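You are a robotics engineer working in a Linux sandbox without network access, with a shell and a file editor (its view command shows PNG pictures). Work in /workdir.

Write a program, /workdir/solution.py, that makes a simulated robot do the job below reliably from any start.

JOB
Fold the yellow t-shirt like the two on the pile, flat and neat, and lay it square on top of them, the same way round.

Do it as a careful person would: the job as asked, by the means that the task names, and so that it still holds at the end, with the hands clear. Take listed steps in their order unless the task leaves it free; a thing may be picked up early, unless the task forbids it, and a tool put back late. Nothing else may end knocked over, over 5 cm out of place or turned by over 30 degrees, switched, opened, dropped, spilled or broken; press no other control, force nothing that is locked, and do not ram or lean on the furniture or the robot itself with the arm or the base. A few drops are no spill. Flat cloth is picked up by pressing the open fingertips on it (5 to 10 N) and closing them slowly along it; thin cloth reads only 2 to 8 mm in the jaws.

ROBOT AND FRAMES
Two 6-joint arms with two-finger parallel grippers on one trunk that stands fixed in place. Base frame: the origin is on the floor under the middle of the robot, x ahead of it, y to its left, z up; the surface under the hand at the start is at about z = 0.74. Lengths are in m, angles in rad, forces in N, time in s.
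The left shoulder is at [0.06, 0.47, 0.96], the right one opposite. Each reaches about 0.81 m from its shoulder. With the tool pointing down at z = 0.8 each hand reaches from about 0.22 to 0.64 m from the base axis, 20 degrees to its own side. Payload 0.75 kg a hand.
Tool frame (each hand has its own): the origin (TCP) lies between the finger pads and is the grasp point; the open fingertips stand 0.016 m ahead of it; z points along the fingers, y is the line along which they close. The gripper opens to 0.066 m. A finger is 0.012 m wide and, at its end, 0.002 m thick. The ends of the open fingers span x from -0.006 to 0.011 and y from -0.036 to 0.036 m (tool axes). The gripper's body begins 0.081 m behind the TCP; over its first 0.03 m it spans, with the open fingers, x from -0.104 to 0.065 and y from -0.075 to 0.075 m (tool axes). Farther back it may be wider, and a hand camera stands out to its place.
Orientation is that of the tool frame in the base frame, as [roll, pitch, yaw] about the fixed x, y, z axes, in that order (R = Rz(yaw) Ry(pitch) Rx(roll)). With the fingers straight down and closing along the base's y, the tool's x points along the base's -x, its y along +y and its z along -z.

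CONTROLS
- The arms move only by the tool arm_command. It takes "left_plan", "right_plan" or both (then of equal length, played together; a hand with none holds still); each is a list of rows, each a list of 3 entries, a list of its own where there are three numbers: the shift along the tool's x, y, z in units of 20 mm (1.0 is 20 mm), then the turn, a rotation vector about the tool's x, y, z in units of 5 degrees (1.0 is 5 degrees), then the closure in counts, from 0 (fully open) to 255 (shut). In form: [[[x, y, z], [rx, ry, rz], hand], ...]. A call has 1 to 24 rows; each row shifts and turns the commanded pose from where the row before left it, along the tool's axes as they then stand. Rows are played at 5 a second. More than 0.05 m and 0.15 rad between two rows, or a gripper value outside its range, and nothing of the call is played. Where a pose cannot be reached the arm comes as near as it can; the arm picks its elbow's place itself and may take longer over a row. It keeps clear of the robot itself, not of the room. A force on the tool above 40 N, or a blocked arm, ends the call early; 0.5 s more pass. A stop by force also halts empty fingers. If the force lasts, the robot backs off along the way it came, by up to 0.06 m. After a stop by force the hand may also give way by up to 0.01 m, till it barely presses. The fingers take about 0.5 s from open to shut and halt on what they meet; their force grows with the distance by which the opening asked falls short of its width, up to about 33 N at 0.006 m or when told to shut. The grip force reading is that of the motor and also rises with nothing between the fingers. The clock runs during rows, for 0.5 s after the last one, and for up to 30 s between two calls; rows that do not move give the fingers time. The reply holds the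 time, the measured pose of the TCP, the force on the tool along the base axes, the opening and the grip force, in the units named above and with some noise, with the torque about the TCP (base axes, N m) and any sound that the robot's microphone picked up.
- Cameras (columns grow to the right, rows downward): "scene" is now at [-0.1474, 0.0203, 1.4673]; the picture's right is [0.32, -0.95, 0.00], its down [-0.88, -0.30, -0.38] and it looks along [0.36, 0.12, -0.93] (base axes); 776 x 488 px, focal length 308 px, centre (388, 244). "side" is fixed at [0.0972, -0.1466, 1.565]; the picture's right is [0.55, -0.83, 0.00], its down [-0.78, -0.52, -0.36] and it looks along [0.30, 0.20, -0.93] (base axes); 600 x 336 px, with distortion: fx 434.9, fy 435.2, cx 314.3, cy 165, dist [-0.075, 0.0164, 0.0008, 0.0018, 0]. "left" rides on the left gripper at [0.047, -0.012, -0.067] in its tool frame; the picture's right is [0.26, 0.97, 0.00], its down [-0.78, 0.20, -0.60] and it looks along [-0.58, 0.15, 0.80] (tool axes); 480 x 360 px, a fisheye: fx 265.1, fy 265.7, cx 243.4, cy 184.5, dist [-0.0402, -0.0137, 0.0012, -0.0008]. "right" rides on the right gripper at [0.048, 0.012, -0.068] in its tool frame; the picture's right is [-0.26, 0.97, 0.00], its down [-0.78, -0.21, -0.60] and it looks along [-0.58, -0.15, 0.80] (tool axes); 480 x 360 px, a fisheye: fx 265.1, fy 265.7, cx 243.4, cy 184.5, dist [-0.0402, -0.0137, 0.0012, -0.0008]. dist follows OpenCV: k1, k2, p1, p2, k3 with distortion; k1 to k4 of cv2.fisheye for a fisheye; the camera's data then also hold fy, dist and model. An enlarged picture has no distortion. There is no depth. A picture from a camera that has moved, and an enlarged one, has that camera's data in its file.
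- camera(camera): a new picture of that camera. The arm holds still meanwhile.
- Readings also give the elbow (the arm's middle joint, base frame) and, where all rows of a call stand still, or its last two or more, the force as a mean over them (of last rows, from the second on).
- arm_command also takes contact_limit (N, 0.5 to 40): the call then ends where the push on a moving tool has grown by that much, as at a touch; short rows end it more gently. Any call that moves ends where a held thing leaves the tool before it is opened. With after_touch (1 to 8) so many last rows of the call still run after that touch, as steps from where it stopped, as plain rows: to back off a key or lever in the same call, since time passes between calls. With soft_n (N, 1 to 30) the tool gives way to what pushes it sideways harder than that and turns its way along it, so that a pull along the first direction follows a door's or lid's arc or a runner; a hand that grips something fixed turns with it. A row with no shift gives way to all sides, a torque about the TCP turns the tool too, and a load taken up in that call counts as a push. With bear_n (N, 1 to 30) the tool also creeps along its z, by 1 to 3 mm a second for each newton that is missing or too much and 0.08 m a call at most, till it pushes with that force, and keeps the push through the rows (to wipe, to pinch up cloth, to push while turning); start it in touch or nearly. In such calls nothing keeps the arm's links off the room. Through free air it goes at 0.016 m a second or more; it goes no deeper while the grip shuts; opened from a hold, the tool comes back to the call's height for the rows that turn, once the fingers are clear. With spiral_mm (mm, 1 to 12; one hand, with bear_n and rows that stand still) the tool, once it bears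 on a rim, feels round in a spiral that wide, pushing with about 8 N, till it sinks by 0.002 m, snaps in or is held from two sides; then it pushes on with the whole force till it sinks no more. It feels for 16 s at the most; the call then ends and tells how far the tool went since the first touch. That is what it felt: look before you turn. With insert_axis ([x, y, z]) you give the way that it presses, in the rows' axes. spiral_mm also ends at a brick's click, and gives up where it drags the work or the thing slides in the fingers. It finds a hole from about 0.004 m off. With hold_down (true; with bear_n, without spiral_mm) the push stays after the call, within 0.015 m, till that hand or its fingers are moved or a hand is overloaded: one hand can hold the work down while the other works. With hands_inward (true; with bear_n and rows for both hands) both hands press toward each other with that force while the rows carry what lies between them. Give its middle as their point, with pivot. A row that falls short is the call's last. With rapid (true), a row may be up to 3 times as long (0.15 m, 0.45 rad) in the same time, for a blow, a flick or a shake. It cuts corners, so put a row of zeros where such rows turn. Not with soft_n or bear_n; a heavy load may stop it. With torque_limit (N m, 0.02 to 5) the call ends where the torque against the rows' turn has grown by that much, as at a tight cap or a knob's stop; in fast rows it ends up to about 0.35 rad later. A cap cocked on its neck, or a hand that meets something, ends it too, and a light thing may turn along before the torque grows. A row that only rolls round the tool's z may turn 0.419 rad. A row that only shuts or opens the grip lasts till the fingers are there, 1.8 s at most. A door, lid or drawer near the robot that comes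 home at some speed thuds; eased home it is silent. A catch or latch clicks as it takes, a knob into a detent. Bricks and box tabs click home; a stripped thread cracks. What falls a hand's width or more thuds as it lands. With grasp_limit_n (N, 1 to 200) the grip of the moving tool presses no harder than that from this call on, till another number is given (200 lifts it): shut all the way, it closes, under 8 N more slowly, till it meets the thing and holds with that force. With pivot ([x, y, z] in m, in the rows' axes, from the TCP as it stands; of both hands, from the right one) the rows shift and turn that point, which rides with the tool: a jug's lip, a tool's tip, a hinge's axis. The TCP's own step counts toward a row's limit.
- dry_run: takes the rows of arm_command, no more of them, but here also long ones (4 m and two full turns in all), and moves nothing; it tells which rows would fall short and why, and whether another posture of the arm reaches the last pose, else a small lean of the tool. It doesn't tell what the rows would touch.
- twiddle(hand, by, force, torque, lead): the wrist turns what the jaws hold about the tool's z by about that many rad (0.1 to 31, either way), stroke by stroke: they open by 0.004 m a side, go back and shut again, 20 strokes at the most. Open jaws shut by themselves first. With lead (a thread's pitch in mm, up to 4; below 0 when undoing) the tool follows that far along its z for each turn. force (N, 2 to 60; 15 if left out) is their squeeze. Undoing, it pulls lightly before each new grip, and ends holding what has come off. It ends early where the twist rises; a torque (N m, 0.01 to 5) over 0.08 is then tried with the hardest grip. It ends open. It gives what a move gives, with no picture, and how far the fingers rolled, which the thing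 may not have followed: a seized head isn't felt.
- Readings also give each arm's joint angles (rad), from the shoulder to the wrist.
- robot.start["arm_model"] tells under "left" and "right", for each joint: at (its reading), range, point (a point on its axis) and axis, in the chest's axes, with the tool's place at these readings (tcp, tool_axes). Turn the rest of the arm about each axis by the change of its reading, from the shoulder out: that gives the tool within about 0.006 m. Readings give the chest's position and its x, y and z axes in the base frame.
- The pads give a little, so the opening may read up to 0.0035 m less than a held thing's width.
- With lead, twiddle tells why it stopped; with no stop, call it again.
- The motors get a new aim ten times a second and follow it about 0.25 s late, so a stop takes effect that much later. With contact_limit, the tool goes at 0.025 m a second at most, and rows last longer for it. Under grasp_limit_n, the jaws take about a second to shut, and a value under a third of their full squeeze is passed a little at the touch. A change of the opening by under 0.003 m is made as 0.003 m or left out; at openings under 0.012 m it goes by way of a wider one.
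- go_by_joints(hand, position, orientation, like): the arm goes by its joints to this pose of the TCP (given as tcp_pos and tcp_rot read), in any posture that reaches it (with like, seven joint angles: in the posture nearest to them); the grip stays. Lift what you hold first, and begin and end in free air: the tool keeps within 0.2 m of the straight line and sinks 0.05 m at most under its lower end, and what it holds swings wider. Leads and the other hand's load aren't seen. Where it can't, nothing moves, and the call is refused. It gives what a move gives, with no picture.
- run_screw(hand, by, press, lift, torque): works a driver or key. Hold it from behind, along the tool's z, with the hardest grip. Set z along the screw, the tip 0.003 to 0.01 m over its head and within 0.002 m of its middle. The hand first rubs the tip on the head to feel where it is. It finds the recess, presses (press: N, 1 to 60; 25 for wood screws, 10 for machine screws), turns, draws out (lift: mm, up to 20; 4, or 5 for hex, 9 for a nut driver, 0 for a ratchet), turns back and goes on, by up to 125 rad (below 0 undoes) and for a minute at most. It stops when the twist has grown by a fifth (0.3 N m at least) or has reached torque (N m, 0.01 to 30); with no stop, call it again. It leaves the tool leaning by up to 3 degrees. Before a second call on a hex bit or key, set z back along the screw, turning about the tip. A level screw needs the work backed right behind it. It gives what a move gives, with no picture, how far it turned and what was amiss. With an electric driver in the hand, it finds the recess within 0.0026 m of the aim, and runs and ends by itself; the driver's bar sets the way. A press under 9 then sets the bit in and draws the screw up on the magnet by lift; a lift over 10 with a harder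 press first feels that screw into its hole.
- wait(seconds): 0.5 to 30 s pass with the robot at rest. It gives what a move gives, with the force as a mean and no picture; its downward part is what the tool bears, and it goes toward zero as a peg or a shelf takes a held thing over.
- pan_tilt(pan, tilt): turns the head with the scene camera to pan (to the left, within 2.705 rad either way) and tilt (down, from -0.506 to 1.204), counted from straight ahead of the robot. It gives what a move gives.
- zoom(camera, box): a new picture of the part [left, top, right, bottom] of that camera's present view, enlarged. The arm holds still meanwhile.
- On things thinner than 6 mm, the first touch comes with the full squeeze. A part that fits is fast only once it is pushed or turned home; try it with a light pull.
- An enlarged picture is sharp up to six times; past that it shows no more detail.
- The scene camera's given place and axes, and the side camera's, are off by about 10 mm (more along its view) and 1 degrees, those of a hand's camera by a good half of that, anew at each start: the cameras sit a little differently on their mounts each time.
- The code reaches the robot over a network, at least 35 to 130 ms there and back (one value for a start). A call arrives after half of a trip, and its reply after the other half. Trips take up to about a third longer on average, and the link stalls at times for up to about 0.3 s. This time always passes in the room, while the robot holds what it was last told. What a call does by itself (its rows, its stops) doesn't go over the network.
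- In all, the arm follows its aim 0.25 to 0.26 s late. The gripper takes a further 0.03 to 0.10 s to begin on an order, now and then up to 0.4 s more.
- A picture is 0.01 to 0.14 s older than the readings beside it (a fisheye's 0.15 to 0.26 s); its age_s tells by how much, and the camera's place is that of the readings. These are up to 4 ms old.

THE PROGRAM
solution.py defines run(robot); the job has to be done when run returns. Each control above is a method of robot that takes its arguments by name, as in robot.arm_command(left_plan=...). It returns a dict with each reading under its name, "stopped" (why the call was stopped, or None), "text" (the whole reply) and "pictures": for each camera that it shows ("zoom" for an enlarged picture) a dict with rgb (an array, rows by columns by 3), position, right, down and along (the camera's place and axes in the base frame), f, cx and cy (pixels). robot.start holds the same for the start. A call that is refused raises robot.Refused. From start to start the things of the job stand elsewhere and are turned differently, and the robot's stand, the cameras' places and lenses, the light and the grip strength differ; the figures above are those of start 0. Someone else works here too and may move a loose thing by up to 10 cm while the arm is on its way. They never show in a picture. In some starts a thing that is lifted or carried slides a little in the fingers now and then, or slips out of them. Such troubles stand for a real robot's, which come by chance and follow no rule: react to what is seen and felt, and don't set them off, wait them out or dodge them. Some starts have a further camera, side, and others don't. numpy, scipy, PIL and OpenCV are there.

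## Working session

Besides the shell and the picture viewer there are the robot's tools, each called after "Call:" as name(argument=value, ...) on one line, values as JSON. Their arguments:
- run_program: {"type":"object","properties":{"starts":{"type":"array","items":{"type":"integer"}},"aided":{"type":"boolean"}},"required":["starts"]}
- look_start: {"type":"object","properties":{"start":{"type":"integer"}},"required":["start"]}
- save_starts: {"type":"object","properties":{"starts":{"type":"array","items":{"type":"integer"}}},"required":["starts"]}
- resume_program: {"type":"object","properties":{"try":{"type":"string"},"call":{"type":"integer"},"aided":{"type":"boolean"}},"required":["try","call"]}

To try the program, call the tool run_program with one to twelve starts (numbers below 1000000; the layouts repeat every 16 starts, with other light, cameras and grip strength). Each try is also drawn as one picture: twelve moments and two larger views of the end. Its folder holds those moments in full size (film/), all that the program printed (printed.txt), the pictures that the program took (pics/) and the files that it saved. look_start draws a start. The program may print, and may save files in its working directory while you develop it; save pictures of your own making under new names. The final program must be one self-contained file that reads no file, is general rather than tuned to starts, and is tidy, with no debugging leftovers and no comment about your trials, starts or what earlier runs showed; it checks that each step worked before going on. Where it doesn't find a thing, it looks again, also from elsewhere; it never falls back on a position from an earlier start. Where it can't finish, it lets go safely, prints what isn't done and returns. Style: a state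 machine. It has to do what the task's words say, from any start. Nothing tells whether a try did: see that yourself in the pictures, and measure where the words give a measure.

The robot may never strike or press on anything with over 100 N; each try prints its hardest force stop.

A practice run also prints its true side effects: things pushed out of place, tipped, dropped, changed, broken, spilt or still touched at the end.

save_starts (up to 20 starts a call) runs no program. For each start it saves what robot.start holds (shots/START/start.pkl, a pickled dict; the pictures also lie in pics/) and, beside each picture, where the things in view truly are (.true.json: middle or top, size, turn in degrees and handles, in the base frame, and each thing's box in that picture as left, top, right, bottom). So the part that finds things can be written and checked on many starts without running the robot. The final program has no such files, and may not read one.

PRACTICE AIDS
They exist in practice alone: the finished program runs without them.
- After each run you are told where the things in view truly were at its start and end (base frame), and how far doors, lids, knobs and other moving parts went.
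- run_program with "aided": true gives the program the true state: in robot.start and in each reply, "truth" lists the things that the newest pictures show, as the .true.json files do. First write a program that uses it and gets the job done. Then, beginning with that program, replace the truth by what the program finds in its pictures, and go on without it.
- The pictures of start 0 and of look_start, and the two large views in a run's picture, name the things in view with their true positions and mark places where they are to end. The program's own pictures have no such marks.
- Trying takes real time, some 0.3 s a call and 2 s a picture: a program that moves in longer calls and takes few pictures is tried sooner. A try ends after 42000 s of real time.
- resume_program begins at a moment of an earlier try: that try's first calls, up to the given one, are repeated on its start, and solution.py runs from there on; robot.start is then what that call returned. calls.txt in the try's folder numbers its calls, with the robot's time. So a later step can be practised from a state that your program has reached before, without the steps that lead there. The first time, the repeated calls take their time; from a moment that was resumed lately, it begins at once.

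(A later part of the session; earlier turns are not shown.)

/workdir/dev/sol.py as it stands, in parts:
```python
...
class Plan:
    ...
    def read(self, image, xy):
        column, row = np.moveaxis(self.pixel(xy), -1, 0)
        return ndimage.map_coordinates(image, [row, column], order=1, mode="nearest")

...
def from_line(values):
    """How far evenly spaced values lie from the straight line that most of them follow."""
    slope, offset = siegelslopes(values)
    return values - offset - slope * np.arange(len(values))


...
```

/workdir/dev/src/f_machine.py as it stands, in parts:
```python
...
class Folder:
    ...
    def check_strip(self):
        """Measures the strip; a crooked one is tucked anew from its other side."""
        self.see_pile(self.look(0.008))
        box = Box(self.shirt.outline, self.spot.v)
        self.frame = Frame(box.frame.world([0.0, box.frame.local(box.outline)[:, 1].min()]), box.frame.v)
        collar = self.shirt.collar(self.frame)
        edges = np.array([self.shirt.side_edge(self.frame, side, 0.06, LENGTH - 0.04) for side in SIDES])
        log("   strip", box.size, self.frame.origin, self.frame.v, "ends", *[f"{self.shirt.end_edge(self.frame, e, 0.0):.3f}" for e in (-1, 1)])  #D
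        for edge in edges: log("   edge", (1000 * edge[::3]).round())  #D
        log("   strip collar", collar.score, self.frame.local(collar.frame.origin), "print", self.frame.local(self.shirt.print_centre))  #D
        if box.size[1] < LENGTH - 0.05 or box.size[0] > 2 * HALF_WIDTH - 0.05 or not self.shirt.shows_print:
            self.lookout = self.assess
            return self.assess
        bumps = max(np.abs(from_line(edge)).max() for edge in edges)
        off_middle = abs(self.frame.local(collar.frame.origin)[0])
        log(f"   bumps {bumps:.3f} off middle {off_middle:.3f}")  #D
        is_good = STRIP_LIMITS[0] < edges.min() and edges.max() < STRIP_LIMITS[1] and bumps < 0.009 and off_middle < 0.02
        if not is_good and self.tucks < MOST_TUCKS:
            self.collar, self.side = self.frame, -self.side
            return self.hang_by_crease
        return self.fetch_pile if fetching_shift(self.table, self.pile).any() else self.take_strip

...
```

```bash
cd /workdir; cat dev/src/c_scene.py dev/src/d_shirt.py
```

```text
# ---------------------------------------------------------------- what lies on the table

def colour_logs(rgb, blur=0.8):
    return np.log(cv2.GaussianBlur(rgb.astype(np.float32), (0, 0), blur) + 8).transpose(2, 0, 1)


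def disc(radius):
    return cv2.getStructuringElement(cv2.MORPH_ELLIPSE, (2 * int(radius) + 1,) * 2)


def largest_contour(mask):
    contours = cv2.findContours(mask.astype(np.uint8), cv2.RETR_EXTERNAL, cv2.CHAIN_APPROX_NONE)[0]
    return max(contours, key=cv2.contourArea)[:, 0] if contours else np.zeros((0, 2), np.int32)


def area_of(outline):
    return cv2.contourArea(outline.astype(np.float32)) if len(outline) > 2 else 0.0


def find_table(plan):
    """The table top as a convex polygon: the largest bright region without an edge in it."""
    _, green, blue = colour_logs(plan.rgb)
    shade = green + blue
    smooth = np.hypot(cv2.Sobel(shade, -1, 1, 0), cv2.Sobel(shade, -1, 0, 1)) < 0.7
    smooth &= (blue_mask(plan) == 0) & (green > np.percentile(green, 85) - 0.7)
    smooth = cv2.morphologyEx(smooth.astype(np.uint8), cv2.MORPH_OPEN, disc(3))
    labels, count = ndimage.label(smooth & (plan.xy[..., 0] > DECK_X))
    if not count:
        return None
    light = ndimage.sum(np.exp(2 * green), labels, np.arange(1, count + 1))
    top = (labels == light.argmax() + 1) & (green > np.median(green[labels == light.argmax() + 1]) - 0.45)
    top = cv2.dilate(cv2.morphologyEx(top.astype(np.uint8), cv2.MORPH_OPEN, disc(3)), disc(2))
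    hull = cv2.approxPolyDP(cv2.convexHull(largest_contour(top)), 1.0, True)[:, 0]
    table = plan.world(hull)
    return table if area_of(table) > 0.2 else None


def yellow_mask(plan):
    """What is yellower than the table around it, which itself turns yellowish in strong light."""
    red, green, blue = colour_logs(plan.rgb)
    yellow = 2 * green - red - blue
    small = cv2.resize(yellow, None, fx=plan.cell / 0.008, fy=plan.cell / 0.008, interpolation=cv2.INTER_AREA)
    bare = (small < 0.33) & (small > -0.02)
    for _ in range(3):
        weight = cv2.GaussianBlur(bare.astype(np.float32), (0, 0), 5)
        level = cv2.GaussianBlur(small * bare, (0, 0), 5) / (weight + 1e-3)
        bare &= small < level + 0.1
    excess = yellow - cv2.resize(level, yellow.shape[::-1])
    margin = np.where(plan.rgb[..., 1] > 248, 0.17, 0.27)
    return cv2.morphologyEx((excess > margin).astype(np.uint8), cv2.MORPH_OPEN, disc(1))


def blue_mask(plan):
    red, _, blue = colour_logs(plan.rgb)
    return cv2.morphologyEx((blue - red > 0.12).astype(np.uint8), cv2.MORPH_OPEN, disc(1))


def resampled(outline, step=0.003):
    """A closed outline with evenly spaced points, running counter-clockwise."""
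    if cv2.contourArea(outline.astype(np.float32), oriented=True) < 0:
        outline = outline[::-1]
    closed = ndimage.gaussian_filter1d(outline, 1.0, axis=0, mode="wrap")
    closed = np.vstack([closed, closed[:1]])
    run = np.r_[0, np.cumsum(np.linalg.norm(np.diff(closed, axis=0), axis=1))]
    marks = np.arange(0, run[-1], step)
    return np.stack([np.interp(marks, run, column) for column in closed.T], 1)


def outward_normals(outline, span=3):
    tangent = np.roll(outline, -span, axis=0) - np.roll(outline, span, axis=0)
    return np.stack([tangent[:, 1], -tangent[:, 0]], 1) / (np.linalg.norm(tangent, axis=1)[:, None] + 1e-9)


def true_outline(plan, outline, thickness):
    """A thick thing's outline without what its rounded edge hides behind it in a slanted view."""
    normals = outward_normals(outline, 5)
    slant = ((outline - plan.view.position[:2]) * normals).sum(1) / (plan.view.position[2] - TABLE_Z)
    return outline - normals * (thickness / 2 * (np.hypot(1, slant) - 1))[:, None]


def extent_of(outline, frame):
    """The lowest and the highest (u, v) of an outline, without its small bumps."""
    return np.percentile(frame.local(outline), [6, 94], axis=0)


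class Box:
    """The rectangle that a folded garment fills; its frame lies in the middle."""

    def __init__(self, outline, along):
        turns = angle_of(along) + np.radians(np.arange(-45, 45, 0.5))
        normals = outward_normals(outline, 6)
        bearings = np.arctan2(normals[:, 1], normals[:, 0])
        votes = np.exp(-(wrap(bearings - turns[:, None], np.pi / 2) / 0.15) ** 2).sum(1)
        frame = Frame(outline.mean(0), heading(turns[votes.argmax()]))
        low, high = extent_of(outline, frame)
        self.frame = Frame(frame.world((low + high) / 2), frame.v)
        self.size = high - low
        self.outline = outline

    def corners(self, margin=0.0):
        return self.frame.world(np.array([[-1, -1], [1, -1], [1, 1], [-1, 1]]) * (self.size / 2 + margin))


def find_pile(view, centre, half, cell):
    """The top shirt of the pile; its collar is at the end with cut corners and a seam on top."""
    plan = Plan(view, centre, half, cell, 0.75 * PILE_HEIGHT)
    outline = plan.world(largest_contour(blue_mask(plan)))
    if not 0.022 < area_of(outline) < 0.055:
        return None
    outline = true_outline(plan, resampled(outline), PILE_HEIGHT / 2)
    box = Box(outline, [1, 0])
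    green = colour_logs(plan.rgb, 0.0015 / cell)[1]
    seams = np.abs(cv2.Laplacian(green, -1))
    inner = plan.fill(box.corners(-0.02))
    gaps = cKDTree(outline).query(box.corners())[0]
    gaps = gaps + np.roll(gaps, -1)
    ends = (box.corners() + np.roll(box.corners(), -1, axis=0)) / 2
    lines = np.array([seams[inner & (np.linalg.norm(plan.xy - end, axis=-1) < 0.055)].mean() for end in ends])
    log("   pile ends", 1000 * gaps, lines / lines.mean())  #D
    return Box(outline, box.frame.origin - ends[(gaps * lines).argmax()])
# ---------------------------------------------------------------- the shirt

# Its pattern, in a Frame whose origin lies between the collar's tips.
HALF_WIDTH, LENGTH, ARMPIT = 0.145, 0.385, 0.16
COLLAR_TIP = 0.047
SHOULDER_END = np.array([0.115, 0.04])
SLEEVE_END = np.array([0.2, 0.13])
UPPER_HALF = np.array([[0.0, 0.004], [COLLAR_TIP, -0.002], [0.06, 0.011], [0.14, 0.048], [0.22, 0.097], [0.182, 0.166]])
SLEEVE_AXIS = 0.5
CREASE, HALF_LENGTH = 0.075, 0.195              # where the long creases start at the shoulders, and the cross fold
HEM_GRIP = 0.127
SIDES = (1, -1)

Match = namedtuple("Match", "frame score")


def pattern_of(halves):
    """Points along the outline with their outward normals, from each side's lines of corners.

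    The lines are given as for the side with positive u, and run from the collar toward the hem.
    """
    points, normals = [], []
    for side, lines in halves.items():
        for line in lines:
            for start, end in zip(line, line[1:]):
                way = np.subtract(end, start)
                count = max(round(np.linalg.norm(way) / 0.008), 1)
                points += [(start + way * (i + 0.5) / count) * [side, 1] for i in range(count)]
                normals += [-left_of(unit(way)) * [side, 1]] * count
    return np.array(points), np.array(normals)


HEM_PATTERN = pattern_of({side: [[(HALF_WIDTH, LENGTH - 0.12), (HALF_WIDTH, LENGTH), (0.0, LENGTH)]] for side in SIDES})
UPPER_PATTERN = pattern_of({side: [UPPER_HALF] for side in SIDES})


def find_print(plan, outline):
    """The blue of the print on the shirt's chest: blue patches that lie within the yellow outline's hull."""
    hull = plan.fill(cv2.convexHull(outline.astype(np.float32))[:, 0])
    inner = cv2.erode(hull.astype(np.uint8), disc(0.006 / plan.cell))
    labels, count = ndimage.label(blue_mask(plan))
    shares = ndimage.mean(inner, labels, np.arange(1, count + 1)) if count else []
    return np.isin(labels, np.flatnonzero(np.asarray(shares) > 0.5) + 1).astype(np.uint8)


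def from_line(values):
    """How far evenly spaced values lie from the straight line that most of them follow."""
    slope, offset = siegelslopes(values)
    return values - offset - slope * np.arange(len(values))


def far_fold(plan, frame, side, stations):
    """The u of a strip's edge on one side at stations along it, from the parts that no arm hides; or None."""
    u, v = np.meshgrid(np.arange(0.0, 0.2, 0.001), np.arange(0.06, LENGTH - 0.01, 0.01))
    places = frame.world(np.dstack([side * u, v]))
    yellow = plan.read(yellow_mask(plan).astype(float), places) > 0.5
    green = plan.read(plan.rgb[..., 1].astype(float), places)
    edge = (yellow * u).max(1)
    beyond = (u > edge[:, None] + 0.004) & (u < edge[:, None] + 0.02)
    seen = (edge > 0) & (np.where(beyond, green, 255).min(1) > 0.45 * np.median(green[:, -20:]))
    if seen.sum() < 8:
        return None
    slope, offset = siegelslopes(edge[seen], v[seen, 0])
    return side * (offset + slope * stations)


class Shirt:
    """The yellow shirt as one picture shows it."""

    def __init__(self, plan):
        self.plan = plan
        yellow = yellow_mask(plan)
        outline = plan.world(largest_contour(yellow))
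        if area_of(outline) < 0.005:
            raise NotFound("the yellow shirt is not in view")
        motif = find_print(plan, outline)
        self.shows_print = motif.sum() * plan.cell ** 2 > 1e-4
        self.print_centre = plan.xy[motif > 0].mean(0) if self.shows_print else np.zeros(2)  #D
        near = cv2.dilate(motif, disc(0.02 / plan.cell))
        outline = plan.world(largest_contour(
            yellow | near & cv2.morphologyEx(yellow | motif, cv2.MORPH_CLOSE, disc(0.02 / plan.cell))))
        self.area = area_of(outline)
        self.mask = plan.fill(outline)
        self.outline = resampled(outline)
        self.centre = plan.xy[self.mask].mean(0)
        self.distance = plan.cell * (ndimage.distance_transform_edt(~self.mask)
                                     - ndimage.distance_transform_edt(self.mask))

    def _fit(self, pattern, poses, slack):
        """For each pose of a pattern, the share of its points that lie on an edge facing their way."""
        v = np.stack([np.cos(poses[:, 2]), np.sin(poses[:, 2])], -1)[:, None]
        u = v[..., ::-1] * [-1, 1]
        points = poses[:, None, :2] + pattern[0][:, :1] * u + pattern[0][:, 1:] * v
        normals = pattern[1][:, :1] * u + pattern[1][:, 1:] * v
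        outer, inner = (self.plan.read(self.distance, points + normals * step) for step in (0.003, -0.003))
        misfit = np.hypot((outer + inner) / 2, 2 * np.minimum(outer - inner - 0.003, 0))
        return np.exp(-(misfit / slack) ** 2).mean(1)

    def match(self, pattern):
        """The frame in which a pattern fits the outline best."""
        middle = pattern[0].mean(0)
        pattern = (pattern[0] - middle, pattern[1])
        normals = outward_normals(self.outline, 8)[::2]
        poses = []
        for point, normal in zip(pattern[0][::3], pattern[1][::3]):
            angles = np.arctan2(normals[:, 1], normals[:, 0]) - angle_of(normal[::-1])
            v = heading(angles).T
            poses.append(np.column_stack([self.outline[::2] - point[0] * v[:, ::-1] * [-1, 1] - point[1] * v, angles]))
        poses = np.vstack(poses)
        steps = np.stack(np.meshgrid(*[np.arange(-2, 3)] * 3), -1).reshape(-1, 3)
        matches = []
        for pose in poses[np.argsort(-self._fit(pattern, poses, 0.012))[:12]]:
            for size in (0.004, 0.002, 0.0007):
                tried = pose + steps * [size, size, 8 * size]
                shares = self._fit(pattern, tried, 0.008)
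                pose = tried[shares.argmax()]
            frame = Frame(pose[:2], heading(pose[2]))
            matches.append(Match(Frame(frame.world(-middle), frame.v), shares.max()))
        return max(matches, key=lambda match: match.score)

    def collar(self, axis):
        """The frame between the collar's two tips, near the top of another frame's axis, and how far they stand out."""
        points = axis.local(self.outline)
        bulge = ((self.outline - (np.roll(self.outline, 6, 0) + np.roll(self.outline, -6, 0)) / 2)
                 * outward_normals(self.outline, 6)).sum(1)
        near = np.flatnonzero((points[:, 1] < points[np.abs(points[:, 0]) < 0.07, 1].min() + 0.03) & (np.abs(points[:, 0]) < 0.1))
        first, second = (a.ravel() for a in np.meshgrid(near, near))
        apart, middle = points[second] - points[first], (points[first] + points[second]) / 2
        fits = (np.abs(apart[:, 0] - 2 * COLLAR_TIP) < 0.017) & (np.abs(apart[:, 1]) < 0.022) & (np.abs(middle[:, 0]) < 0.04)
        scores = fits * np.sqrt(np.maximum(bulge[first], 0) * np.maximum(bulge[second], 0))
        return Match(Frame(axis.world(middle[scores.argmax()]), axis.v), scores.max())

    def side_edge(self, frame, side, low, high):
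        """How far out the outline lies on one side, at stations along the shirt."""
        u, v = frame.local(self.outline).T
        return np.array([np.max(side * u[np.abs(v - station) < 0.005], initial=-1.0)
                         for station in np.arange(low, high + 1e-6, 0.01)])

    def end_edge(self, frame, end, u):
        """Where the outline crosses the line u, at the collar's end (-1) or the hem's (1)."""
        across, v = frame.local(self.outline).T
        return end * np.max(end * v[np.abs(across - u) < 0.003], initial=-1.0)

    def far_ends(self):
        """The two points of a heap that lie farthest apart, the nearer first, each with the way it sticks out.

        On the side away from the camera the outline is that of raised cloth, which truly lies nearer.
        """
        camera = self.plan.view.position
        slant = (self.outline - camera[:2]) / (camera[2] - TABLE_Z)
        facing = (outward_normals(self.outline, 8) * slant).sum(1) / np.linalg.norm(slant, axis=1)
        points = self.outline - slant * (0.028 * np.maximum(facing, 0) ** 1.5)[:, None]
        gaps = np.linalg.norm(points[:, None] - points, axis=-1)
        ends = sorted(np.unravel_index(gaps.argmax(), gaps.shape), key=lambda i: points[i, 0])
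        return [(points[i], self.way_out(self.outline[i])) for i in ends]

    def way_out(self, end):
        """The way in which the cloth sticks out at a point of its outline."""
        cloth = self.plan.xy[self.mask]
        return unit(end - cloth[np.linalg.norm(cloth - end, axis=1) < 0.04].mean(0))

    def sleeve_end(self, frame, side):
        """The middle of what lies farthest out along one sleeve."""
        points = frame.local(self.outline)
        extent = points @ [side * np.cos(SLEEVE_AXIS), np.sin(SLEEVE_AXIS)] - (points[:, 1] > ARMPIT + 0.05)
        extent -= 3 * np.maximum(HALF_WIDTH + 0.01 - side * points[:, 0], 0)
        near = np.linalg.norm(points - points[extent.argmax()], axis=1) < 0.07
        return frame.world(points[near & (extent > extent.max() - 0.008)].mean(0))

    def has_moved(self, plan):
        """Whether a newer picture, with the hands in it, shows yellow cloth where there was none."""
        lit = plan.rgb[..., 1] > 0.45 * np.median(self.plan.rgb[self.mask, 1])
        seen = plan.xy[(yellow_mask(plan) > 0) & lit]
        return (self.plan.read(self.distance, seen) > 0.008).sum() * plan.cell ** 2 > 0.0006
```

```bash
cd /workdir; cat dev/src/e_plan.py dev/src/z_debug.py dev/x_par.py dev/x_var.py dev/x_run.py dev/build.py
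```

```text
# ---------------------------------------------------------------- planning

# The hands' way as (v, height) when they lay the shirt open: its body goes down away from the robot,
# then they draw back, which turns the collar out from under it.
LAY_OPEN = [(-0.3, 0.31), (-0.23, 0.25), (0.05, 0.125), (0.03, 0.085), (-0.035, 0.02)]
# Their way as (u, height) when they hold a crease: out to the other crease, and back over what is laid.
TUCK = [(0.06, 0.33), (0.055, 0.291), (-0.094, 0.154), (-0.064, 0.114), (0.004, 0.05), (0.034, 0.032), (0.052, 0.02)]
TUCK_TURN = 4                                   # the first waypoint after the other crease has formed
# Their way as (v, height) over the pile's middle when they hold the strip by its fold.
STACK = [(-0.115, 0.228), (-0.115, 0.193), (-0.113, 0.168), (-0.088, 0.145), (0.042, 0.05), (0.072, 0.028)]
STACK_TOUCH = 2                                 # the first waypoint at which the shirt touches the pile
CREASE_SPAN, CREASE_MIDDLE = 0.325, 0.208       # distance and middle (v) of the two grips on a crease
CREASE_SLACK, FOLD_SLACK = 0.5, 0.3

# The fingers come down width apart along across, with their middle lead beyond the point meet on
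# which they shut. The hand may turn by slack from that; roll lowers the finger on the across side.
# Where they then hold less than least, they try again one step farther into the cloth.
Grip = namedtuple("Grip", "meet across width lead slack roll step least", defaults=(ANY_CLOTH,))
Posture = namedtuple("Posture", "cost place rot")


def edge_grip(edge, out, depth):
    """One finger stays on the cloth while the other sweeps the edge up against it."""
    width = depth + 0.018
    return Grip(edge - out * depth, out, width, width / 2, 0.9, 0.1, -0.005 * out)


def end_grip(end, out, depth):
    """The fingers come down on both sides of something that sticks out."""
    return Grip(end - out * depth, left_of(out), 0.03 + depth, 0.006, 0.9, 0.0, -0.007 * out)


def crease_grip(middle, across, inward):
    """Both fingers come down on the cloth and gather a ridge along the shirt."""
    return Grip(middle, across, 0.042, 0.006, CREASE_SLACK, 0.0, 0.003 * inward)


def fold_grip(middle, along, inward):
    """Both fingers come down on the strip and gather a ridge across it, with the side that is tucked under."""
    return Grip(middle, along, 0.058, 0.006, FOLD_SLACK, 0.0, 0.004 * inward, FOUR_LAYERS)


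def postures_for(hand, grip, pile):
    """The postures in which a hand can make a grip, best first."""
    turn, flip, pitch = (a.ravel() for a in np.meshgrid(
        np.linspace(-grip.slack, grip.slack, 9), [-1, 1], np.arange(0.1, STEEPEST_PITCH + 0.01, 0.1)))
    across = angle_of(grip.across) + turn
    yaw = across + flip * np.pi / 2
    rot = Rotation.from_euler("ZYX", np.column_stack([yaw, np.pi - pitch, -flip * grip.roll]))
    place = grip.meet + grip.lead * heading(across).T
    tip = np.column_stack([place, np.full(len(place), TABLE_Z + grip.width / 2 * np.sin(grip.roll))])
    margin = np.minimum(reach_margin(hand, tip, rot), reach_margin(hand, at(grip.meet, 0.0), rot))
    fingers = [[0, side * grip.width / 2, z] for side in SIDES for z in (0, -0.02)]
    hull = tip[:, None] + np.vstack([HAND_HULL, fingers]) @ rot.as_matrix().transpose(0, 2, 1)
    in_pile = np.minimum(depth_in(pile.corners(0.012), hull), TABLE_Z + PILE_HEIGHT + 0.008 - hull[..., 2])
    away = np.abs(wrap(yaw - azimuth(hand, grip.meet)))
    cost = (turn / grip.slack) ** 2 + 2 * (pitch - 0.3) ** 2 + 0.3 * away + 40 * np.maximum(0.02 - margin, 0)
    cost += 150 * np.maximum(in_pile.max(1), 0)
    clear = (depth_in_deck(hull) < 0) & (hull[:, :len(HAND_HULL), 2].min(1) > TABLE_Z + 0.008)
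    usable = np.flatnonzero((margin > 0.002) & clear & (away < 1.6))
    return [Posture(cost[i], place[i], rot[int(i)]) for i in usable[np.argsort(cost[usable])]]


def cost_of(postures):
    return sum(posture.cost for posture in postures)


def choose_postures(grips, pile):
    """The best postures for a grip by each hand that keep the arms apart; none where there are none."""
    options = [postures_for(hand, grip, pile) for hand, grip in grips.items()]
    for room, choice in itertools.product((0.064, 0.055), sorted(itertools.product(*options), key=cost_of)):
        poses = {hand: (at(posture.place, 0.0), posture.rot) for hand, posture in zip(grips, choice)}
        if hands_gap(*poses.values()) > 0.012 and forearms_gap(poses) > room:
            return dict(zip(grips, choice))
    return {}


def sides_for(along):
    """For each hand, the side of a frame with this direction that lies toward it."""
    return dict(zip(HANDS, SIDES if along[0] > 0 else SIDES[::-1]))


class Spots:
    """Ways in which a frame could lie on the table, to be rated together."""

    def __init__(self, table, pile, origins, turns):
        self.table, self.pile, self.origin = table, pile, np.atleast_2d(origins)
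        self.v = heading(np.atleast_1d(turns)).T
        self.sides = sides_for(self.v.mean(0))
        self.pile_shift = np.zeros(2)
        self.cost = 0.03 * np.abs(wrap(np.atleast_1d(turns), np.pi))

    @classmethod
    def everywhere(cls, table, pile, direction):
        turns = direction + np.radians(np.arange(-50, 51, 5))
        x, y, turn = (a.ravel() for a in np.meshgrid(np.arange(0.2, 0.75, 0.01), np.arange(-0.3, 0.4, 0.01), turns))
        return cls(table, pile, np.column_stack([x, y]), turn)

    def world(self, u, v):
        return self.origin + u * self.v[:, ::-1] * [-1, 1] + v * self.v

    def want(self, margin, enough, weight=1.0):
        """A margin costs a little under enough, and much under zero."""
        self.cost += weight * (np.maximum(enough - margin, 0) + 10 * np.maximum(-margin, 0))

    def on_table(self, u, v, inside=0.0, weight=1.0):
        self.want(depth_in(self.table, self.world(u, v)) - inside, 0.02, weight)

    def off_pile(self, points):
        corners = self.pile.corners(0.015)
        corners = cv2.convexHull(np.float32(np.vstack([corners, corners + self.pile_shift])))[:, 0]
        self.want(-np.max([depth_in(corners, self.world(u, v)) for u, v in points], 0), 0.02, 2.0)

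    def before_deck(self, u, v, room):
        self.want(self.world(u, v)[:, 0] - DECK_X - room, 0.02)

    def in_reach(self, hands, points, weight=1.0):
        """One of the hands is to reach all the points, each given as (u, v, height)."""
        margins = [[best_margin(hand, self.world(u, v), height) for u, v, height in points] for hand in hands]
        self.want(np.min(margins, 1).max(0) - 0.005, 0.04, weight)

    def pinch_margin(self, hand, u, v, turns, slack):
        """The reach to spare for a pinch in which the fingers point within slack of one of these turns from v."""
        way = self.world(u, v) - SHOULDER[hand][:2]
        margins = []
        for turn, pitch in itertools.product(turns, (0.5, STEEPEST_PITCH)):
            yaw = angle_of(self.v.T) + turn
            yaw += np.clip(wrap(angle_of(way.T) - yaw), -slack, slack)
            wrist = way + WRIST[2] * np.sin(pitch) * heading(yaw).T
            height = TABLE_Z - WRIST[2] * np.cos(pitch) - SHOULDER[hand][2]
            margins.append(wrist_range(height) - np.linalg.norm(wrist, axis=1))
        return np.max(margins, 0) - 0.005

    def best(self):
        index = self.cost.argmin()
        return Frame(self.origin[index], self.v[index])


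def laying_margin(frame):
    """The reach that the hands have to spare when they lay the shirt on a pile with this frame."""
    return min(best_margin(hand, frame.world([side * 0.06, v]), PILE_HEIGHT + height) - 0.004
               for hand, side in sides_for(frame.v).items() for v, height in STACK)


def fetching_shift(table, pile):
    """The shortest slide along the pile's cross axis that brings it well within the reach of both hands."""
    if laying_margin(pile.frame) > 0.004:
        return np.zeros(2)
    for enough, way in itertools.product((0.03, 0.01), sorted(np.arange(-0.3, 0.3, 0.005), key=abs)):
        shift = way * pile.frame.u
        on_table = depth_in(table, pile.corners() + shift).min() > -0.02
        if on_table and laying_margin(Frame(pile.frame.origin + shift, pile.frame.v)) > enough:
            return shift
    raise StepFailed("the pile cannot be brought within the reach of both hands")


def strip_spot(table, pile, side, collar_hand, hem_hand):
    """Where the shirt is to lie with its sides tucked under, its collar away from the robot."""
    spots = Spots.everywhere(table, pile, np.pi)
    spots.pile_shift = fetching_shift(table, pile)
    for edge in SIDES:
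        spots.on_table(edge * (CREASE + 0.02), 0.0, 0.005)
        spots.on_table(edge * CREASE, LENGTH, -0.01)
        spots.off_pile([(edge * (CREASE + 0.04), v) for v in np.linspace(0.0, LENGTH, 8)])
        spots.before_deck(edge * CREASE, LENGTH, 0.065)
    for hand, end in ((collar_hand, -1), (hem_hand, 1)):
        v = CREASE_MIDDLE + end * (CREASE_SPAN / 2 + 0.015)
        spots.in_reach([hand], [(side * u, v, height) for u, height in TUCK])
    for hand, edge in spots.sides.items():
        spots.want(spots.pinch_margin(hand, edge * 0.06, HALF_LENGTH, [-edge * np.pi / 2], FOLD_SLACK), 0.03)
        spots.off_pile([(edge * (CREASE + 0.06), HALF_LENGTH)])
    return spots.best(), spots.cost.min()


def hem_spot(table, pile):
    """Where the shirt is to lie, its collar away from the robot, when it is laid down from its hem."""
    spots = Spots.everywhere(table, pile, np.pi)
    for hand, side in spots.sides.items():
        spots.on_table(side * SHOULDER_END[0], SHOULDER_END[1], 0.01)
        spots.on_table(side * HALF_WIDTH, LENGTH, 0.015)
        spots.off_pile([(side * SLEEVE_END[0], SLEEVE_END[1])]
                       + [(side * u, v) for u in (0.05, HALF_WIDTH) for v in np.linspace(0.05, LENGTH, 7)])
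        spots.before_deck(side * CREASE, 0.0, 0.06)
        spots.before_deck(side * HALF_WIDTH, LENGTH, 0.07)
        spots.in_reach([hand], [(side * HEM_GRIP, 0.0, 0.39), (side * HEM_GRIP, LENGTH - 0.025, 0.015)])
    return spots.best()


def opening_spot(table, pile, span):
    """Where two hands, span apart, are to end when they lay the shirt away from the robot."""
    spots = Spots.everywhere(table, pile, 0.0)
    spots.cost += 0.3 * np.abs(spots.origin[:, 0] - 0.53)
    spots.cost += 0.1 * np.abs(spots.origin[:, 1] + 0.1 * np.sign(pile.frame.origin[1]))
    for hand, side in spots.sides.items():
        spots.on_table(side * span / 2, 0.0, 0.01)
        spots.on_table(side * HALF_WIDTH, -0.24, 0.0, 0.3)
        spots.off_pile([(side * (span / 2 + 0.04), 0.0)]
                       + [(side * u, v) for u in (0.05, HALF_WIDTH) for v in np.linspace(-0.26, 0.03, 6)])
        spots.before_deck(side * HALF_WIDTH, -0.29, 0.02)
        spots.in_reach([hand], [(side * span / 2, 0.0, 0.02), (side * span / 2, -0.31, 0.3)])
    creases = [np.min([spots.pinch_margin(hand, side * CREASE, v, [0.0], CREASE_SLACK) for hand, v in zip(hands, (0.055, -0.17))], 0)
               for side, hands in itertools.product(SIDES, (HANDS, HANDS[::-1]))]
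    spots.want(np.max(creases, 0) - 0.01, 0.03)
    return spots.best()
import time as _time, os as _os, pickle as _pickle
np.set_printoptions(precision=3, suppress=True, linewidth=200)
_t0 = _time.time(); _logf = open('log.txt', 'a'); _shots = []
def log(*a): print(*a, file=_logf, flush=True)
def log_move(arms, rows):
    r = arms.reading
    log(f"  . t={r['time_s']} real={_time.time()-_t0:.0f} n={len(rows)}", *[f"{h[0]}:{arms.measured(h).tip} lag{np.round(arms.lag(h)*1000).astype(int)} F{np.round(r[h+'_ft_force']).astype(int)} o={r[h+'_opening']*1000:.1f}" for h in rows[0]])
def log_truth(reply, tag=''):
    t = [x for x in reply.get('truth') or [] if 'own_corners' in x]
    if 'PILES' in globals(): log('   piles', [(x['name'][:8], x['centre'], x.get('yaw')) for x in reply.get('truth') or [] if 'own_corners' not in x])
    if t: log('   truth', tag, t[0]['own_corners'], t[0]['neck'], 'open', t[0]['lies_open'], 'top', t[0]['top_z'], 'corners', [c[:2] for c in t[0]['corners']])
    b = [x for x in reply.get('truth') or [] if 'blue' in x['name']]
    if t and b and np.linalg.norm(np.subtract(t[0]['centre'], b[0]['centre'])) < 0.09:
        f = Frame(b[0]['centre'][:2], -heading(np.radians(b[0]['yaw'] + 90)))
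        log('   TRUE on pile: corners', (1000 * f.local(t[0]['corners'])).round().tolist(), 'centre', (1000 * f.local(t[0]['centre'])).round(), 'neck', (1000 * f.local(t[0]['neck'])).round(), 'own', (1000 * f.local(t[0]['own_corners'])).round().tolist(), 'top', t[0]['top_z'], 'pile', b[0]['centre'], b[0]['yaw'])
def keep(rgb, tag='', S=390):
    im = np.ascontiguousarray(rgb[:, :, ::-1]); cv2.imwrite(f'v{len(_shots):02d}_{tag.split(" ")[0]}.jpg', im); k = min(S/im.shape[1], S/im.shape[0])
    im = cv2.resize(im, None, fx=k, fy=k, interpolation=cv2.INTER_AREA)[:S, :S]
    o = np.zeros((S, S, 3), np.uint8); o[:im.shape[0], :im.shape[1]] = im
    cv2.putText(o, f"{len(_shots)} {tag}", (3, 14), 0, .48, (255, 0, 0), 2); _shots.append(o)
    t = _shots + [o*0]*(-len(_shots) % 4)
    cv2.imwrite('mont0.jpg', np.vstack([np.hstack(t[i:i+4]) for i in range(0, len(t), 4)]))
def dump(name, obj): _pickle.dump(obj, open(name + '.pkl', 'wb'))
def start_no():
    import re; return int(re.search(r'start(\d+)', _os.getcwd()).group(1))
class Counted:
    def __init__(s, r, n=0): s.r = r; s.start = r.start; s.n = n; s.last = r.start; s.Refused = getattr(r, 'Refused', Exception)
    def __getattr__(s, k):
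        def f(**kw):
            out = getattr(s.r, k)(**kw); s.n += 1; s.last = out; return out
        return f
def show(m, tag=None):
    P = m.shirt.plan; im = P.rgb.copy()
    if m.pile: cv2.polylines(im, [np.round(P.pixel(m.pile.corners())).astype(np.int32)], True, (255, 0, 0), 1)
    keep(im, tag or m.state_name); log_truth(m.robot.last, 'look')
def checkpoint(m, state):
    m.state_name = state.__name__; n = getattr(m.robot, 'n', 0)
    log(f"STATE {state.__name__} call={n} t={m.arms.reading['time_s']} real={_time.time()-_t0:.0f}")
    def plain(x):
        if isinstance(x, Waypoint): return ('Waypoint', tuple(x))
        if isinstance(x, (Frame, Box, Shirt, Plan, View, Arms)): return (type(x).__name__, {k: plain(v) for k, v in vars(x).items() if k not in ('robot', 'xy')})
        if isinstance(x, dict): return {k: plain(v) for k, v in x.items()}
        return x
    dump(f'ck{n:03d}', {k: plain(v.__name__ if k == 'lookout' else v) for k, v in vars(m).items() if k not in ('robot', 'head_poses', 'first')})
def restore(m, path):
    def rich(x):
        if isinstance(x, tuple) and len(x) == 2 and isinstance(x[0], str):
            if x[0] == 'Waypoint': return Waypoint(*x[1])
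            o = object.__new__(globals()[x[0]]); vars(o).update(rich(x[1]))
            if x[0] == 'Plan':
                st = (o.count - np.arange(2*o.count))*o.cell; o.xy = np.stack(np.meshgrid(o.centre[0]+st, o.centre[1]+st, indexing='ij'), -1)
            return o
        if isinstance(x, dict): return {k: rich(v) for k, v in x.items()}
        return x
    vars(m).update(rich(_pickle.load(open(path, 'rb')))); m.arms.robot = m.robot
    if isinstance(getattr(m, 'lookout', 0), str): m.lookout = getattr(m, m.lookout)
    return getattr(m, m.state_name, None)

class Still:
    """answers moves with the present reading, to rebuild the commanded pose after a resume"""
    def __init__(s, r): s.r = r
    def arm_command(s, **k): return s.r
def resumed(robot, run, n, ck=None):
    c = Counted(robot, n); m = Folder(c) if 'left_tcp_pos' in robot.start else None
    if m is None: c.start = c.wait(seconds=.5); m = Folder(c)
    reading = c.start; state = restore(m, f'/workdir/runs/{run}/ck{(n if ck is None else ck):03d}.pkl'); m.arms.reading = reading
    return m, state
def go(m, state, stop=(), limit=60):
    global checkpoint
    plain, t0 = checkpoint, m.arms.reading['time_s']
    def checkpoint(m, state):
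        plain(m, state)
        if state.__name__ in stop or m.arms.reading['time_s'] > t0 + limit: raise KeyboardInterrupt
    m.first = state
    try: m.run()
    except KeyboardInterrupt: pass
    except Exception:
        import traceback; log(traceback.format_exc())

def log_packet(m):
    f = m.pile.frame; S = m.shirt
    log("   packet edges L", (1000 * S.side_edge(f, -1, -0.07, 0.07)[::2]).round(), "R", (1000 * S.side_edge(f, 1, -0.07, 0.07)[::2]).round(), "ends", [[round(1000 * S.end_edge(f, e, u)) for u in (-.06, 0, .06)] for e in (-1, 1)], "print", (1000 * f.local(S.print_centre)).round())
def variant():
    k = int(open('/workdir/tmp/cnt').read()); open('/workdir/tmp/cnt', 'w').write(str(k + 1)); log('VARIANT', k); return k

def hand_views(m, grips):
    if 'HAND_VIEWS' not in globals(): return
    out = {h: (m.robot.camera(camera=h)['pictures'][h], tuple(m.arms.measured(h)), m.arms.offset[h]) for h in grips}
    dump(f'hv{m.robot.n:03d}', dict(views=out, outline=m.shirt.outline, state=m.state_name))

LIMIT=130
VARIANTS={}
_checkpoint=checkpoint
def checkpoint(m,state):
    _checkpoint(m,state)
    t=m.arms.reading['time_s']
    if t>LIMIT and state.__name__ in ('open_heap','hang_by_sleeves','hang_by_hem','hang_by_crease') or t>LIMIT+70: raise KeyboardInterrupt
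def run(robot):
    globals().update(VARIANTS.get(start_no(),{}))
    try: Folder(Counted(robot)).run()
    except BaseException:
        import traceback; log(traceback.format_exc()[-900:])
"""build.py final | dev [extra.py]  -> solution.py ;  lib -> dev/sol.py"""
import sys,glob,re
mode=sys.argv[1]
parts=[open(f).read() for f in sorted(glob.glob('/workdir/dev/src/[a-y]*.py'))]
src='\n\n'.join(parts)
if mode=='final':
    src=''.join(l for l in src.splitlines(True) if not l.rstrip().endswith('#D'))
else:
    src+='\n\n'+open('/workdir/dev/src/z_debug.py').read()
    for f in sys.argv[2:]: src+='\n\n'+open(f).read()
compile(src,'solution.py','exec')
open('/workdir/dev/sol.py' if mode=='lib' else '/workdir/solution.py','w').write(src)
```

```bash
cd /workdir; python3 - <<'E'
p='dev/src/f_machine.py'; s=open(p).read()
s=s.replace('''        bumps = max(np.abs(from_line(edge)).max() for edge in edges)
''','''        bumps = max(np.abs(from_line(edge) + 0.002).max() for edge in edges)
''').replace("bumps < 0.009 and","bumps < 0.011 and")
open(p,'w').write(s)
E
python3 dev/build.py dev dev/x_par.py dev/x_var.py dev/x_run.py; cat dev/show.sh; cat dev/shape.py
```

```text
#!/bin/bash
# show.sh RUN : short logs of all its starts
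for d in /workdir/runs/$1_*; do echo "=== ${d##*/}"; grep -v "^  \. " $d/log.txt | grep -v "pinch left\|pinch right\|truth look\|  option\|  spot" | sed 's/ real=[0-9]*//; s/^STATE /|/; s/  */ /g' | cut -c1-300 | tr '\n' ' ' | sed 's/|assess/\n|assess/g; s/|check_/\n|check_/g; s/|stretch/\n|stretch/g'; echo; done
"""shape.py RUN... : packet outlines in the pile's frame"""
from off import *
T=[]
for r in sys.argv[1:]:
  for d in sorted(glob.glob(f'/workdir/runs/{r}' if '_' in r else f'/workdir/runs/{r}_*')):
    run=d.split('/')[-1]; L=open(d+'/log.txt').read()
    n=re.findall(r'STATE finish call=(\d+)',L); s=re.findall(r'  strip \[([\d.]+)',L)
    if not n or 'STATE check_pile' not in L: continue
    try: m=ck(run,int(n[0]))
    except Exception as e: print(run,e); continue
    o=true_outline(m.shirt.plan,m.shirt.outline,.026); p=m.pile.frame.local(o)*1000
    lo,hi=p.min(0),p.max(0); R=cv2.minAreaRect(p.astype(np.float32)); A=cv2.contourArea(p.astype(np.float32))
    E=[np.array([np.max(sd*p[np.abs(p[:,1]-v)<5,0],initial=0) for v in range(-70,71,10)]) for sd in (-1,1)]
    print(run[:3],run[9:],'strip',s[-1] if s else '',f'u {lo[0]:.0f} {hi[0]:.0f} v {lo[1]:.0f} {hi[1]:.0f} size {hi[0]-lo[0]:.0f}x{hi[1]-lo[1]:.0f} minrect {min(R[1]):.0f}x{max(R[1]):.0f} fill {A/R[1][0]/R[1][1]:.2f} median w {np.median(E[0]+E[1]):.0f} fold w {(E[0]+E[1])[-2]:.0f} out {E[0].max()-np.median(E[0]):.0f} {E[1].max()-np.median(E[1]):.0f}')
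    g=np.stack(np.meshgrid(np.arange(-150,150),np.arange(-150,150)),-1)/1000; W=m.pile.frame.world(g)
    im=np.ascontiguousarray(m.shirt.plan.view.sample(np.dstack([W,np.full((300,300),TABLE_Z+.055)]))[:,:,::-1])
    cv2.rectangle(im,(60,50),(240,249),(0,0,255),1); cv2.rectangle(im,(35,25),(265,274),(255,255,255),1); cv2.putText(im,run.replace('start',''),(3,13),0,.45,(255,0,0),1); T.append(im)
sheet(T,6)
```

Call:
run_program(starts=[103,98,97,105,108,110,96,109,99,100,101,107], aided=true)

```text
start 103: the program ran to its end; ended at 117 s after 79 calls; force stops 0; side effects: none; picture: runs/038_start103/film.png
truly, at the start (base frame, m): yellow t-shirt middle [0.396, -0.179, 0.763], its own corners (two of the hem, then the upper outer ends) [[0.31, -0.211, 0.742], [0.388, -0.259, 0.755], [0.463, -0.259, 0.752], [0.348, -0.083, 0.741]], the middle of its top edge [0.507, -0.198, 0.755], 24% lying open; folded blue t-shirt middle [0.415, -0.45, 0.77], turned -96.0 degrees; folded red t-shirt middle [0.42, -0.445, 0.75], turned -99.0 degrees
truly, at the end (base frame, m): yellow t-shirt middle [0.427, -0.455, 0.794], its own corners (two of the hem, then the upper outer ends) [[0.492, -0.345, 0.742], [0.492, -0.515, 0.789], [0.491, -0.463, 0.797], [0.454, -0.433, 0.786]], the middle of its top edge [0.525, -0.48, 0.783], 31% lying open; folded blue t-shirt middle [0.433, -0.456, 0.77], turned -93.0 degrees; folded red t-shirt middle [0.437, -0.454, 0.75], turned -94.0 degrees
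Not done: the folded shirt does not lie square on the pile.

start 98: the program ran to its end; ended at 150 s after 106 calls; force stops 1, the hardest at 40 N; side effects: none; picture: runs/038_start98/film.png
truly, at the start (base frame, m): yellow t-shirt middle [0.468, 0.116, 0.763], its own corners (two of the hem, then the upper outer ends) [[0.377, 0.11, 0.742], [0.437, 0.041, 0.755], [0.509, 0.02, 0.752], [0.449, 0.222, 0.741]], the middle of its top edge [0.568, 0.066, 0.755], 24% lying open; folded blue t-shirt middle [0.538, -0.18, 0.77], turned -74.0 degrees; folded red t-shirt middle [0.541, -0.17, 0.75], turned -77.0 degrees
truly, at the end (base frame, m): yellow t-shirt middle [0.525, -0.189, 0.797], its own corners (two of the hem, then the upper outer ends) [[0.559, -0.087, 0.793], [0.626, -0.215, 0.788], [0.552, -0.123, 0.808], [0.561, -0.128, 0.796]], the middle of its top edge [0.625, -0.195, 0.794], 28% lying open
Not done: the folded shirt does not lie square on the pile.

start 97: the program ran to its end; ended at 129 s after 90 calls; force stops 2, the hardest at 77 N; side effects: none; picture: runs/038_start97/film.png
truly, at the start (base frame, m): yellow t-shirt middle [0.421, -0.038, 0.763], its own corners (two of the hem, then the upper outer ends) [[0.33, -0.032, 0.742], [0.38, -0.108, 0.755], [0.449, -0.139, 0.752], [0.416, 0.069, 0.741]], the middle of its top edge [0.514, -0.101, 0.755], 23% lying open; folded blue t-shirt middle [0.505, -0.319, 0.77], turned -74.0 degrees; folded red t-shirt middle [0.509, -0.309, 0.75], turned -77.0 degrees
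truly, at the end (base frame, m): yellow t-shirt middle [0.487, -0.323, 0.798], its own corners (two of the hem, then the upper outer ends) [[0.542, -0.265, 0.789], [0.556, -0.344, 0.798], [0.539, -0.259, 0.811], [0.508, -0.358, 0.79]], the middle of its top edge [0.58, -0.292, 0.783], 24% lying open; folded blue t-shirt middle [0.512, -0.317, 0.77], turned -77.0 degrees; folded red t-shirt middle [0.515, -0.312, 0.75], turned -78.0 degrees
check_strip failed: stopped in row 3 (left hand): the force on the tool passed its limit at 77 N (the readings are from after the stop); the commanded pose is now the measured one
take_strip failed: stopped in row 3 (left hand): the force on the tool passed its limit at 53 N (the readings are from after the stop); the commanded pose is now the measured one
The shirt lies folded on the pile.

start 105: the program ran to its end; ended at 80 s after 64 calls; force stops 0; side effects: none; picture: runs/038_start105/film.png
truly, at the start (base frame, m): yellow t-shirt middle [0.379, -0.071, 0.763], its own corners (two of the hem, then the upper outer ends) [[0.293, -0.102, 0.742], [0.37, -0.151, 0.755], [0.445, -0.151, 0.752], [0.331, 0.025, 0.741]], the middle of its top edge [0.489, -0.091, 0.755], 24% lying open; folded blue t-shirt middle [0.375, -0.293, 0.77], turned -79.0 degrees; folded red t-shirt middle [0.379, -0.283, 0.75], turned -81.0 degrees
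truly, at the end (base frame, m): yellow t-shirt middle [0.361, -0.292, 0.795], its own corners (two of the hem, then the upper outer ends) [[0.412, -0.234, 0.787], [0.418, -0.369, 0.793], [0.424, -0.26, 0.787], [0.391, -0.294, 0.786]], the middle of its top edge [0.469, -0.256, 0.782], 31% lying open; folded blue t-shirt middle [0.375, -0.293, 0.77], turned -79.0 degrees; folded red t-shirt middle [0.379, -0.283, 0.75], turned -81.0 degrees
The shirt lies folded on the pile.

start 108: the program ran to its end; ended at 190 s after 130 calls; force stops 0; side effects: none; picture: runs/038_start108/film.png
truly, at the start (base frame, m): yellow t-shirt middle [0.398, 0.009, 0.763], its own corners (two of the hem, then the upper outer ends) [[0.308, 0.024, 0.742], [0.352, -0.057, 0.755], [0.418, -0.093, 0.752], [0.403, 0.117, 0.741]], the middle of its top edge [0.486, -0.062, 0.755], 24% lying open; folded blue t-shirt middle [0.447, -0.284, 0.77], turned -83.0 degrees; folded red t-shirt middle [0.452, -0.275, 0.75], turned -85.0 degrees
truly, at the end (base frame, m): yellow t-shirt middle [0.429, -0.287, 0.797], its own corners (two of the hem, then the upper outer ends) [[0.483, -0.247, 0.79], [0.474, -0.254, 0.786], [0.445, -0.267, 0.813], [0.462, -0.255, 0.797]], the middle of its top edge [0.551, -0.293, 0.794], 30% lying open; folded blue t-shirt middle [0.448, -0.304, 0.77], turned -78.0 degrees; folded red t-shirt middle [0.453, -0.299, 0.75], turned -81.0 degrees
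Not done: the folded shirt does not lie square on the pile.

start 110: the program ran to its end; ended at 109 s after 77 calls; force stops 0; side effects: none; picture: runs/038_start110/film.png
truly, at the start (base frame, m): yellow t-shirt middle [0.432, -0.044, 0.763], its own corners (two of the hem, then the upper outer ends) [[0.341, -0.05, 0.742], [0.401, -0.119, 0.755], [0.471, -0.138, 0.753], [0.413, 0.062, 0.741]], the middle of its top edge [0.532, -0.095, 0.755], 23% lying open; folded blue t-shirt middle [0.449, -0.237, 0.77], turned -83.0 degrees; folded red t-shirt middle [0.454, -0.228, 0.75], turned -85.0 degrees
truly, at the end (base frame, m): yellow t-shirt middle [0.439, -0.254, 0.799], its own corners (two of the hem, then the upper outer ends) [[0.484, -0.21, 0.791], [0.499, -0.283, 0.787], [0.491, -0.213, 0.806], [0.479, -0.249, 0.788]], the middle of its top edge [0.544, -0.255, 0.783], 26% lying open; folded blue t-shirt middle [0.451, -0.252, 0.77], turned -82.0 degrees; folded red t-shirt middle [0.458, -0.247, 0.75], turned -84.0 degrees
The shirt lies folded on the pile.

start 96: the program ran to its end; ended at 80 s after 64 calls; force stops 0; side effects: none; picture: runs/038_start96/film.png
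truly, at the start (base frame, m): yellow t-shirt middle [0.369, -0.062, 0.763], its own corners (two of the hem, then the upper outer ends) [[0.282, -0.093, 0.742], [0.359, -0.142, 0.755], [0.434, -0.143, 0.752], [0.322, 0.035, 0.741]], the middle of its top edge [0.479, -0.083, 0.755], 24% lying open; folded blue t-shirt middle [0.355, -0.246, 0.77], turned -97.0 degrees; folded red t-shirt middle [0.36, -0.241, 0.75], turned -100.0 degrees
truly, at the end (base frame, m): yellow t-shirt middle [0.346, -0.249, 0.796], its own corners (two of the hem, then the upper outer ends) [[0.435, -0.227, 0.785], [0.394, -0.319, 0.798], [0.408, -0.263, 0.796], [0.38, -0.275, 0.792]], the middle of its top edge [0.442, -0.267, 0.782], 28% lying open; folded blue t-shirt middle [0.355, -0.246, 0.77], turned -97.0 degrees; folded red t-shirt middle [0.36, -0.241, 0.75], turned -100.0 degrees
The shirt lies folded on the pile.

start 109: the program ran to its end; ended at 91 s after 67 calls; force stops 0; side effects: none; picture: runs/038_start109/film.png
truly, at the start (base frame, m): yellow t-shirt middle [0.327, 0.021, 0.763], its own corners (two of the hem, then the upper outer ends) [[0.236, 0.013, 0.742], [0.298, -0.055, 0.755], [0.37, -0.074, 0.752], [0.305, 0.126, 0.741]], the middle of its top edge [0.429, -0.027, 0.755], 24% lying open; folded blue t-shirt middle [0.348, -0.272, 0.77], turned -72.0 degrees; folded red t-shirt middle [0.351, -0.261, 0.75], turned -75.0 degrees
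truly, at the end (base frame, m): yellow t-shirt middle [0.323, -0.269, 0.796], its own corners (two of the hem, then the upper outer ends) [[0.383, -0.209, 0.785], [0.39, -0.279, 0.79], [0.386, -0.237, 0.783], [0.341, -0.272, 0.787]], the middle of its top edge [0.411, -0.21, 0.782], 28% lying open; folded blue t-shirt middle [0.348, -0.272, 0.77], turned -72.0 degrees; folded red t-shirt middle [0.351, -0.261, 0.75], turned -75.0 degrees
The shirt lies folded on the pile.

start 99: the program ran to its end; ended at 84 s after 63 calls; force stops 0; side effects: none; picture: runs/038_start99/film.png
truly, at the start (base frame, m): yellow t-shirt middle [0.335, 0.007, 0.763], its own corners (two of the hem, then the upper outer ends) [[0.244, 0.0, 0.742], [0.305, -0.068, 0.755], [0.377, -0.089, 0.752], [0.315, 0.112, 0.741]], the middle of its top edge [0.436, -0.042, 0.755], 24% lying open; folded blue t-shirt middle [0.345, -0.295, 0.77], turned -80.0 degrees; folded red t-shirt middle [0.349, -0.286, 0.75], turned -83.0 degrees
truly, at the end (base frame, m): yellow t-shirt middle [0.325, -0.29, 0.794], its own corners (two of the hem, then the upper outer ends) [[0.383, -0.225, 0.784], [0.4, -0.311, 0.786], [0.39, -0.243, 0.793], [0.364, -0.32, 0.792]], the middle of its top edge [0.422, -0.257, 0.782], 28% lying open; folded blue t-shirt middle [0.345, -0.295, 0.77], turned -80.0 degrees; folded red t-shirt middle [0.349, -0.286, 0.75], turned -83.0 degrees
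The shirt lies folded on the pile.

start 100: the program ran to its end; ended at 77 s after 77 calls; force stops 0; side effects: none; picture: runs/038_start100/film.png
truly, at the start (base frame, m): yellow t-shirt middle [0.391, -0.001, 0.763], its own corners (two of the hem, then the upper outer ends) [[0.3, -0.007, 0.742], [0.36, -0.076, 0.755], [0.432, -0.097, 0.752], [0.372, 0.105, 0.741]], the middle of its top edge [0.491, -0.052, 0.755], 24% lying open; folded blue t-shirt middle [0.399, -0.245, 0.77], turned -92.0 degrees; folded red t-shirt middle [0.404, -0.24, 0.75], turned -95.0 degrees
truly, at the end (base frame, m): yellow t-shirt middle [0.394, 0.147, 0.749], its own corners (two of the hem, then the upper outer ends) [[0.278, -0.04, 0.748], [0.458, -0.05, 0.742], [0.397, 0.186, 0.741], [0.236, 0.242, 0.742]], the middle of its top edge [0.438, 0.239, 0.742], 61% lying open; folded blue t-shirt middle [0.399, -0.245, 0.77], turned -92.0 degrees; folded red t-shirt middle [0.404, -0.24, 0.75], turned -95.0 degrees
tuck_sides failed: the right hand would touch the robot's deck
open_heap failed: the shirt lies out of reach
open_heap failed: the shirt lies out of reach
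open_heap failed: the shirt lies out of reach
open_heap failed: the shirt lies out of reach
open_heap failed: the shirt lies out of reach
open_heap failed: the shirt lies out of reach
open_heap failed: the shirt lies out of reach
Not done: the shirt is not folded.

start 101: the program ran to its end; ended at 105 s after 79 calls; force stops 0; side effects: none; picture: runs/038_start101/film.png
truly, at the start (base frame, m): yellow t-shirt middle [0.442, 0.005, 0.763], its own corners (two of the hem, then the upper outer ends) [[0.364, -0.043, 0.742], [0.45, -0.075, 0.755], [0.523, -0.06, 0.751], [0.375, 0.089, 0.741]], the middle of its top edge [0.554, 0.009, 0.755], 24% lying open; folded blue t-shirt middle [0.397, -0.277, 0.77], turned -92.0 degrees; folded red t-shirt middle [0.403, -0.272, 0.75], turned -94.0 degrees
truly, at the end (base frame, m): yellow t-shirt middle [0.386, -0.281, 0.797], its own corners (two of the hem, then the upper outer ends) [[0.466, -0.225, 0.789], [0.443, -0.349, 0.803], [0.449, -0.254, 0.792], [0.39, -0.318, 0.798]], the middle of its top edge [0.488, -0.261, 0.782], 27% lying open; folded blue t-shirt middle [0.401, -0.279, 0.77], turned -88.0 degrees; folded red t-shirt middle [0.408, -0.278, 0.75], turned -89.0 degrees
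The shirt lies folded on the pile.

start 107: the program ran to its end; ended at 102 s after 76 calls; force stops 0; side effects: none; picture: runs/038_start107/film.png
truly, at the start (base frame, m): yellow t-shirt middle [0.419, 0.001, 0.763], its own corners (two of the hem, then the upper outer ends) [[0.33, 0.018, 0.742], [0.371, -0.064, 0.755], [0.435, -0.102, 0.752], [0.428, 0.108, 0.741]], the middle of its top edge [0.504, -0.073, 0.755], 24% lying open; folded blue t-shirt middle [0.34, -0.284, 0.77], turned -104.0 degrees; folded red t-shirt middle [0.344, -0.281, 0.75], turned -106.0 degrees
truly, at the end (base frame, m): yellow t-shirt middle [0.33, -0.283, 0.796], its own corners (two of the hem, then the upper outer ends) [[0.407, -0.266, 0.784], [0.37, -0.329, 0.791], [0.396, -0.257, 0.8], [0.353, -0.33, 0.792]], the middle of its top edge [0.435, -0.313, 0.782], 28% lying open; folded blue t-shirt middle [0.344, -0.285, 0.77], turned -104.0 degrees; folded red t-shirt middle [0.347, -0.289, 0.75], turned -105.0 degrees
The shirt lies folded on the pile.
```

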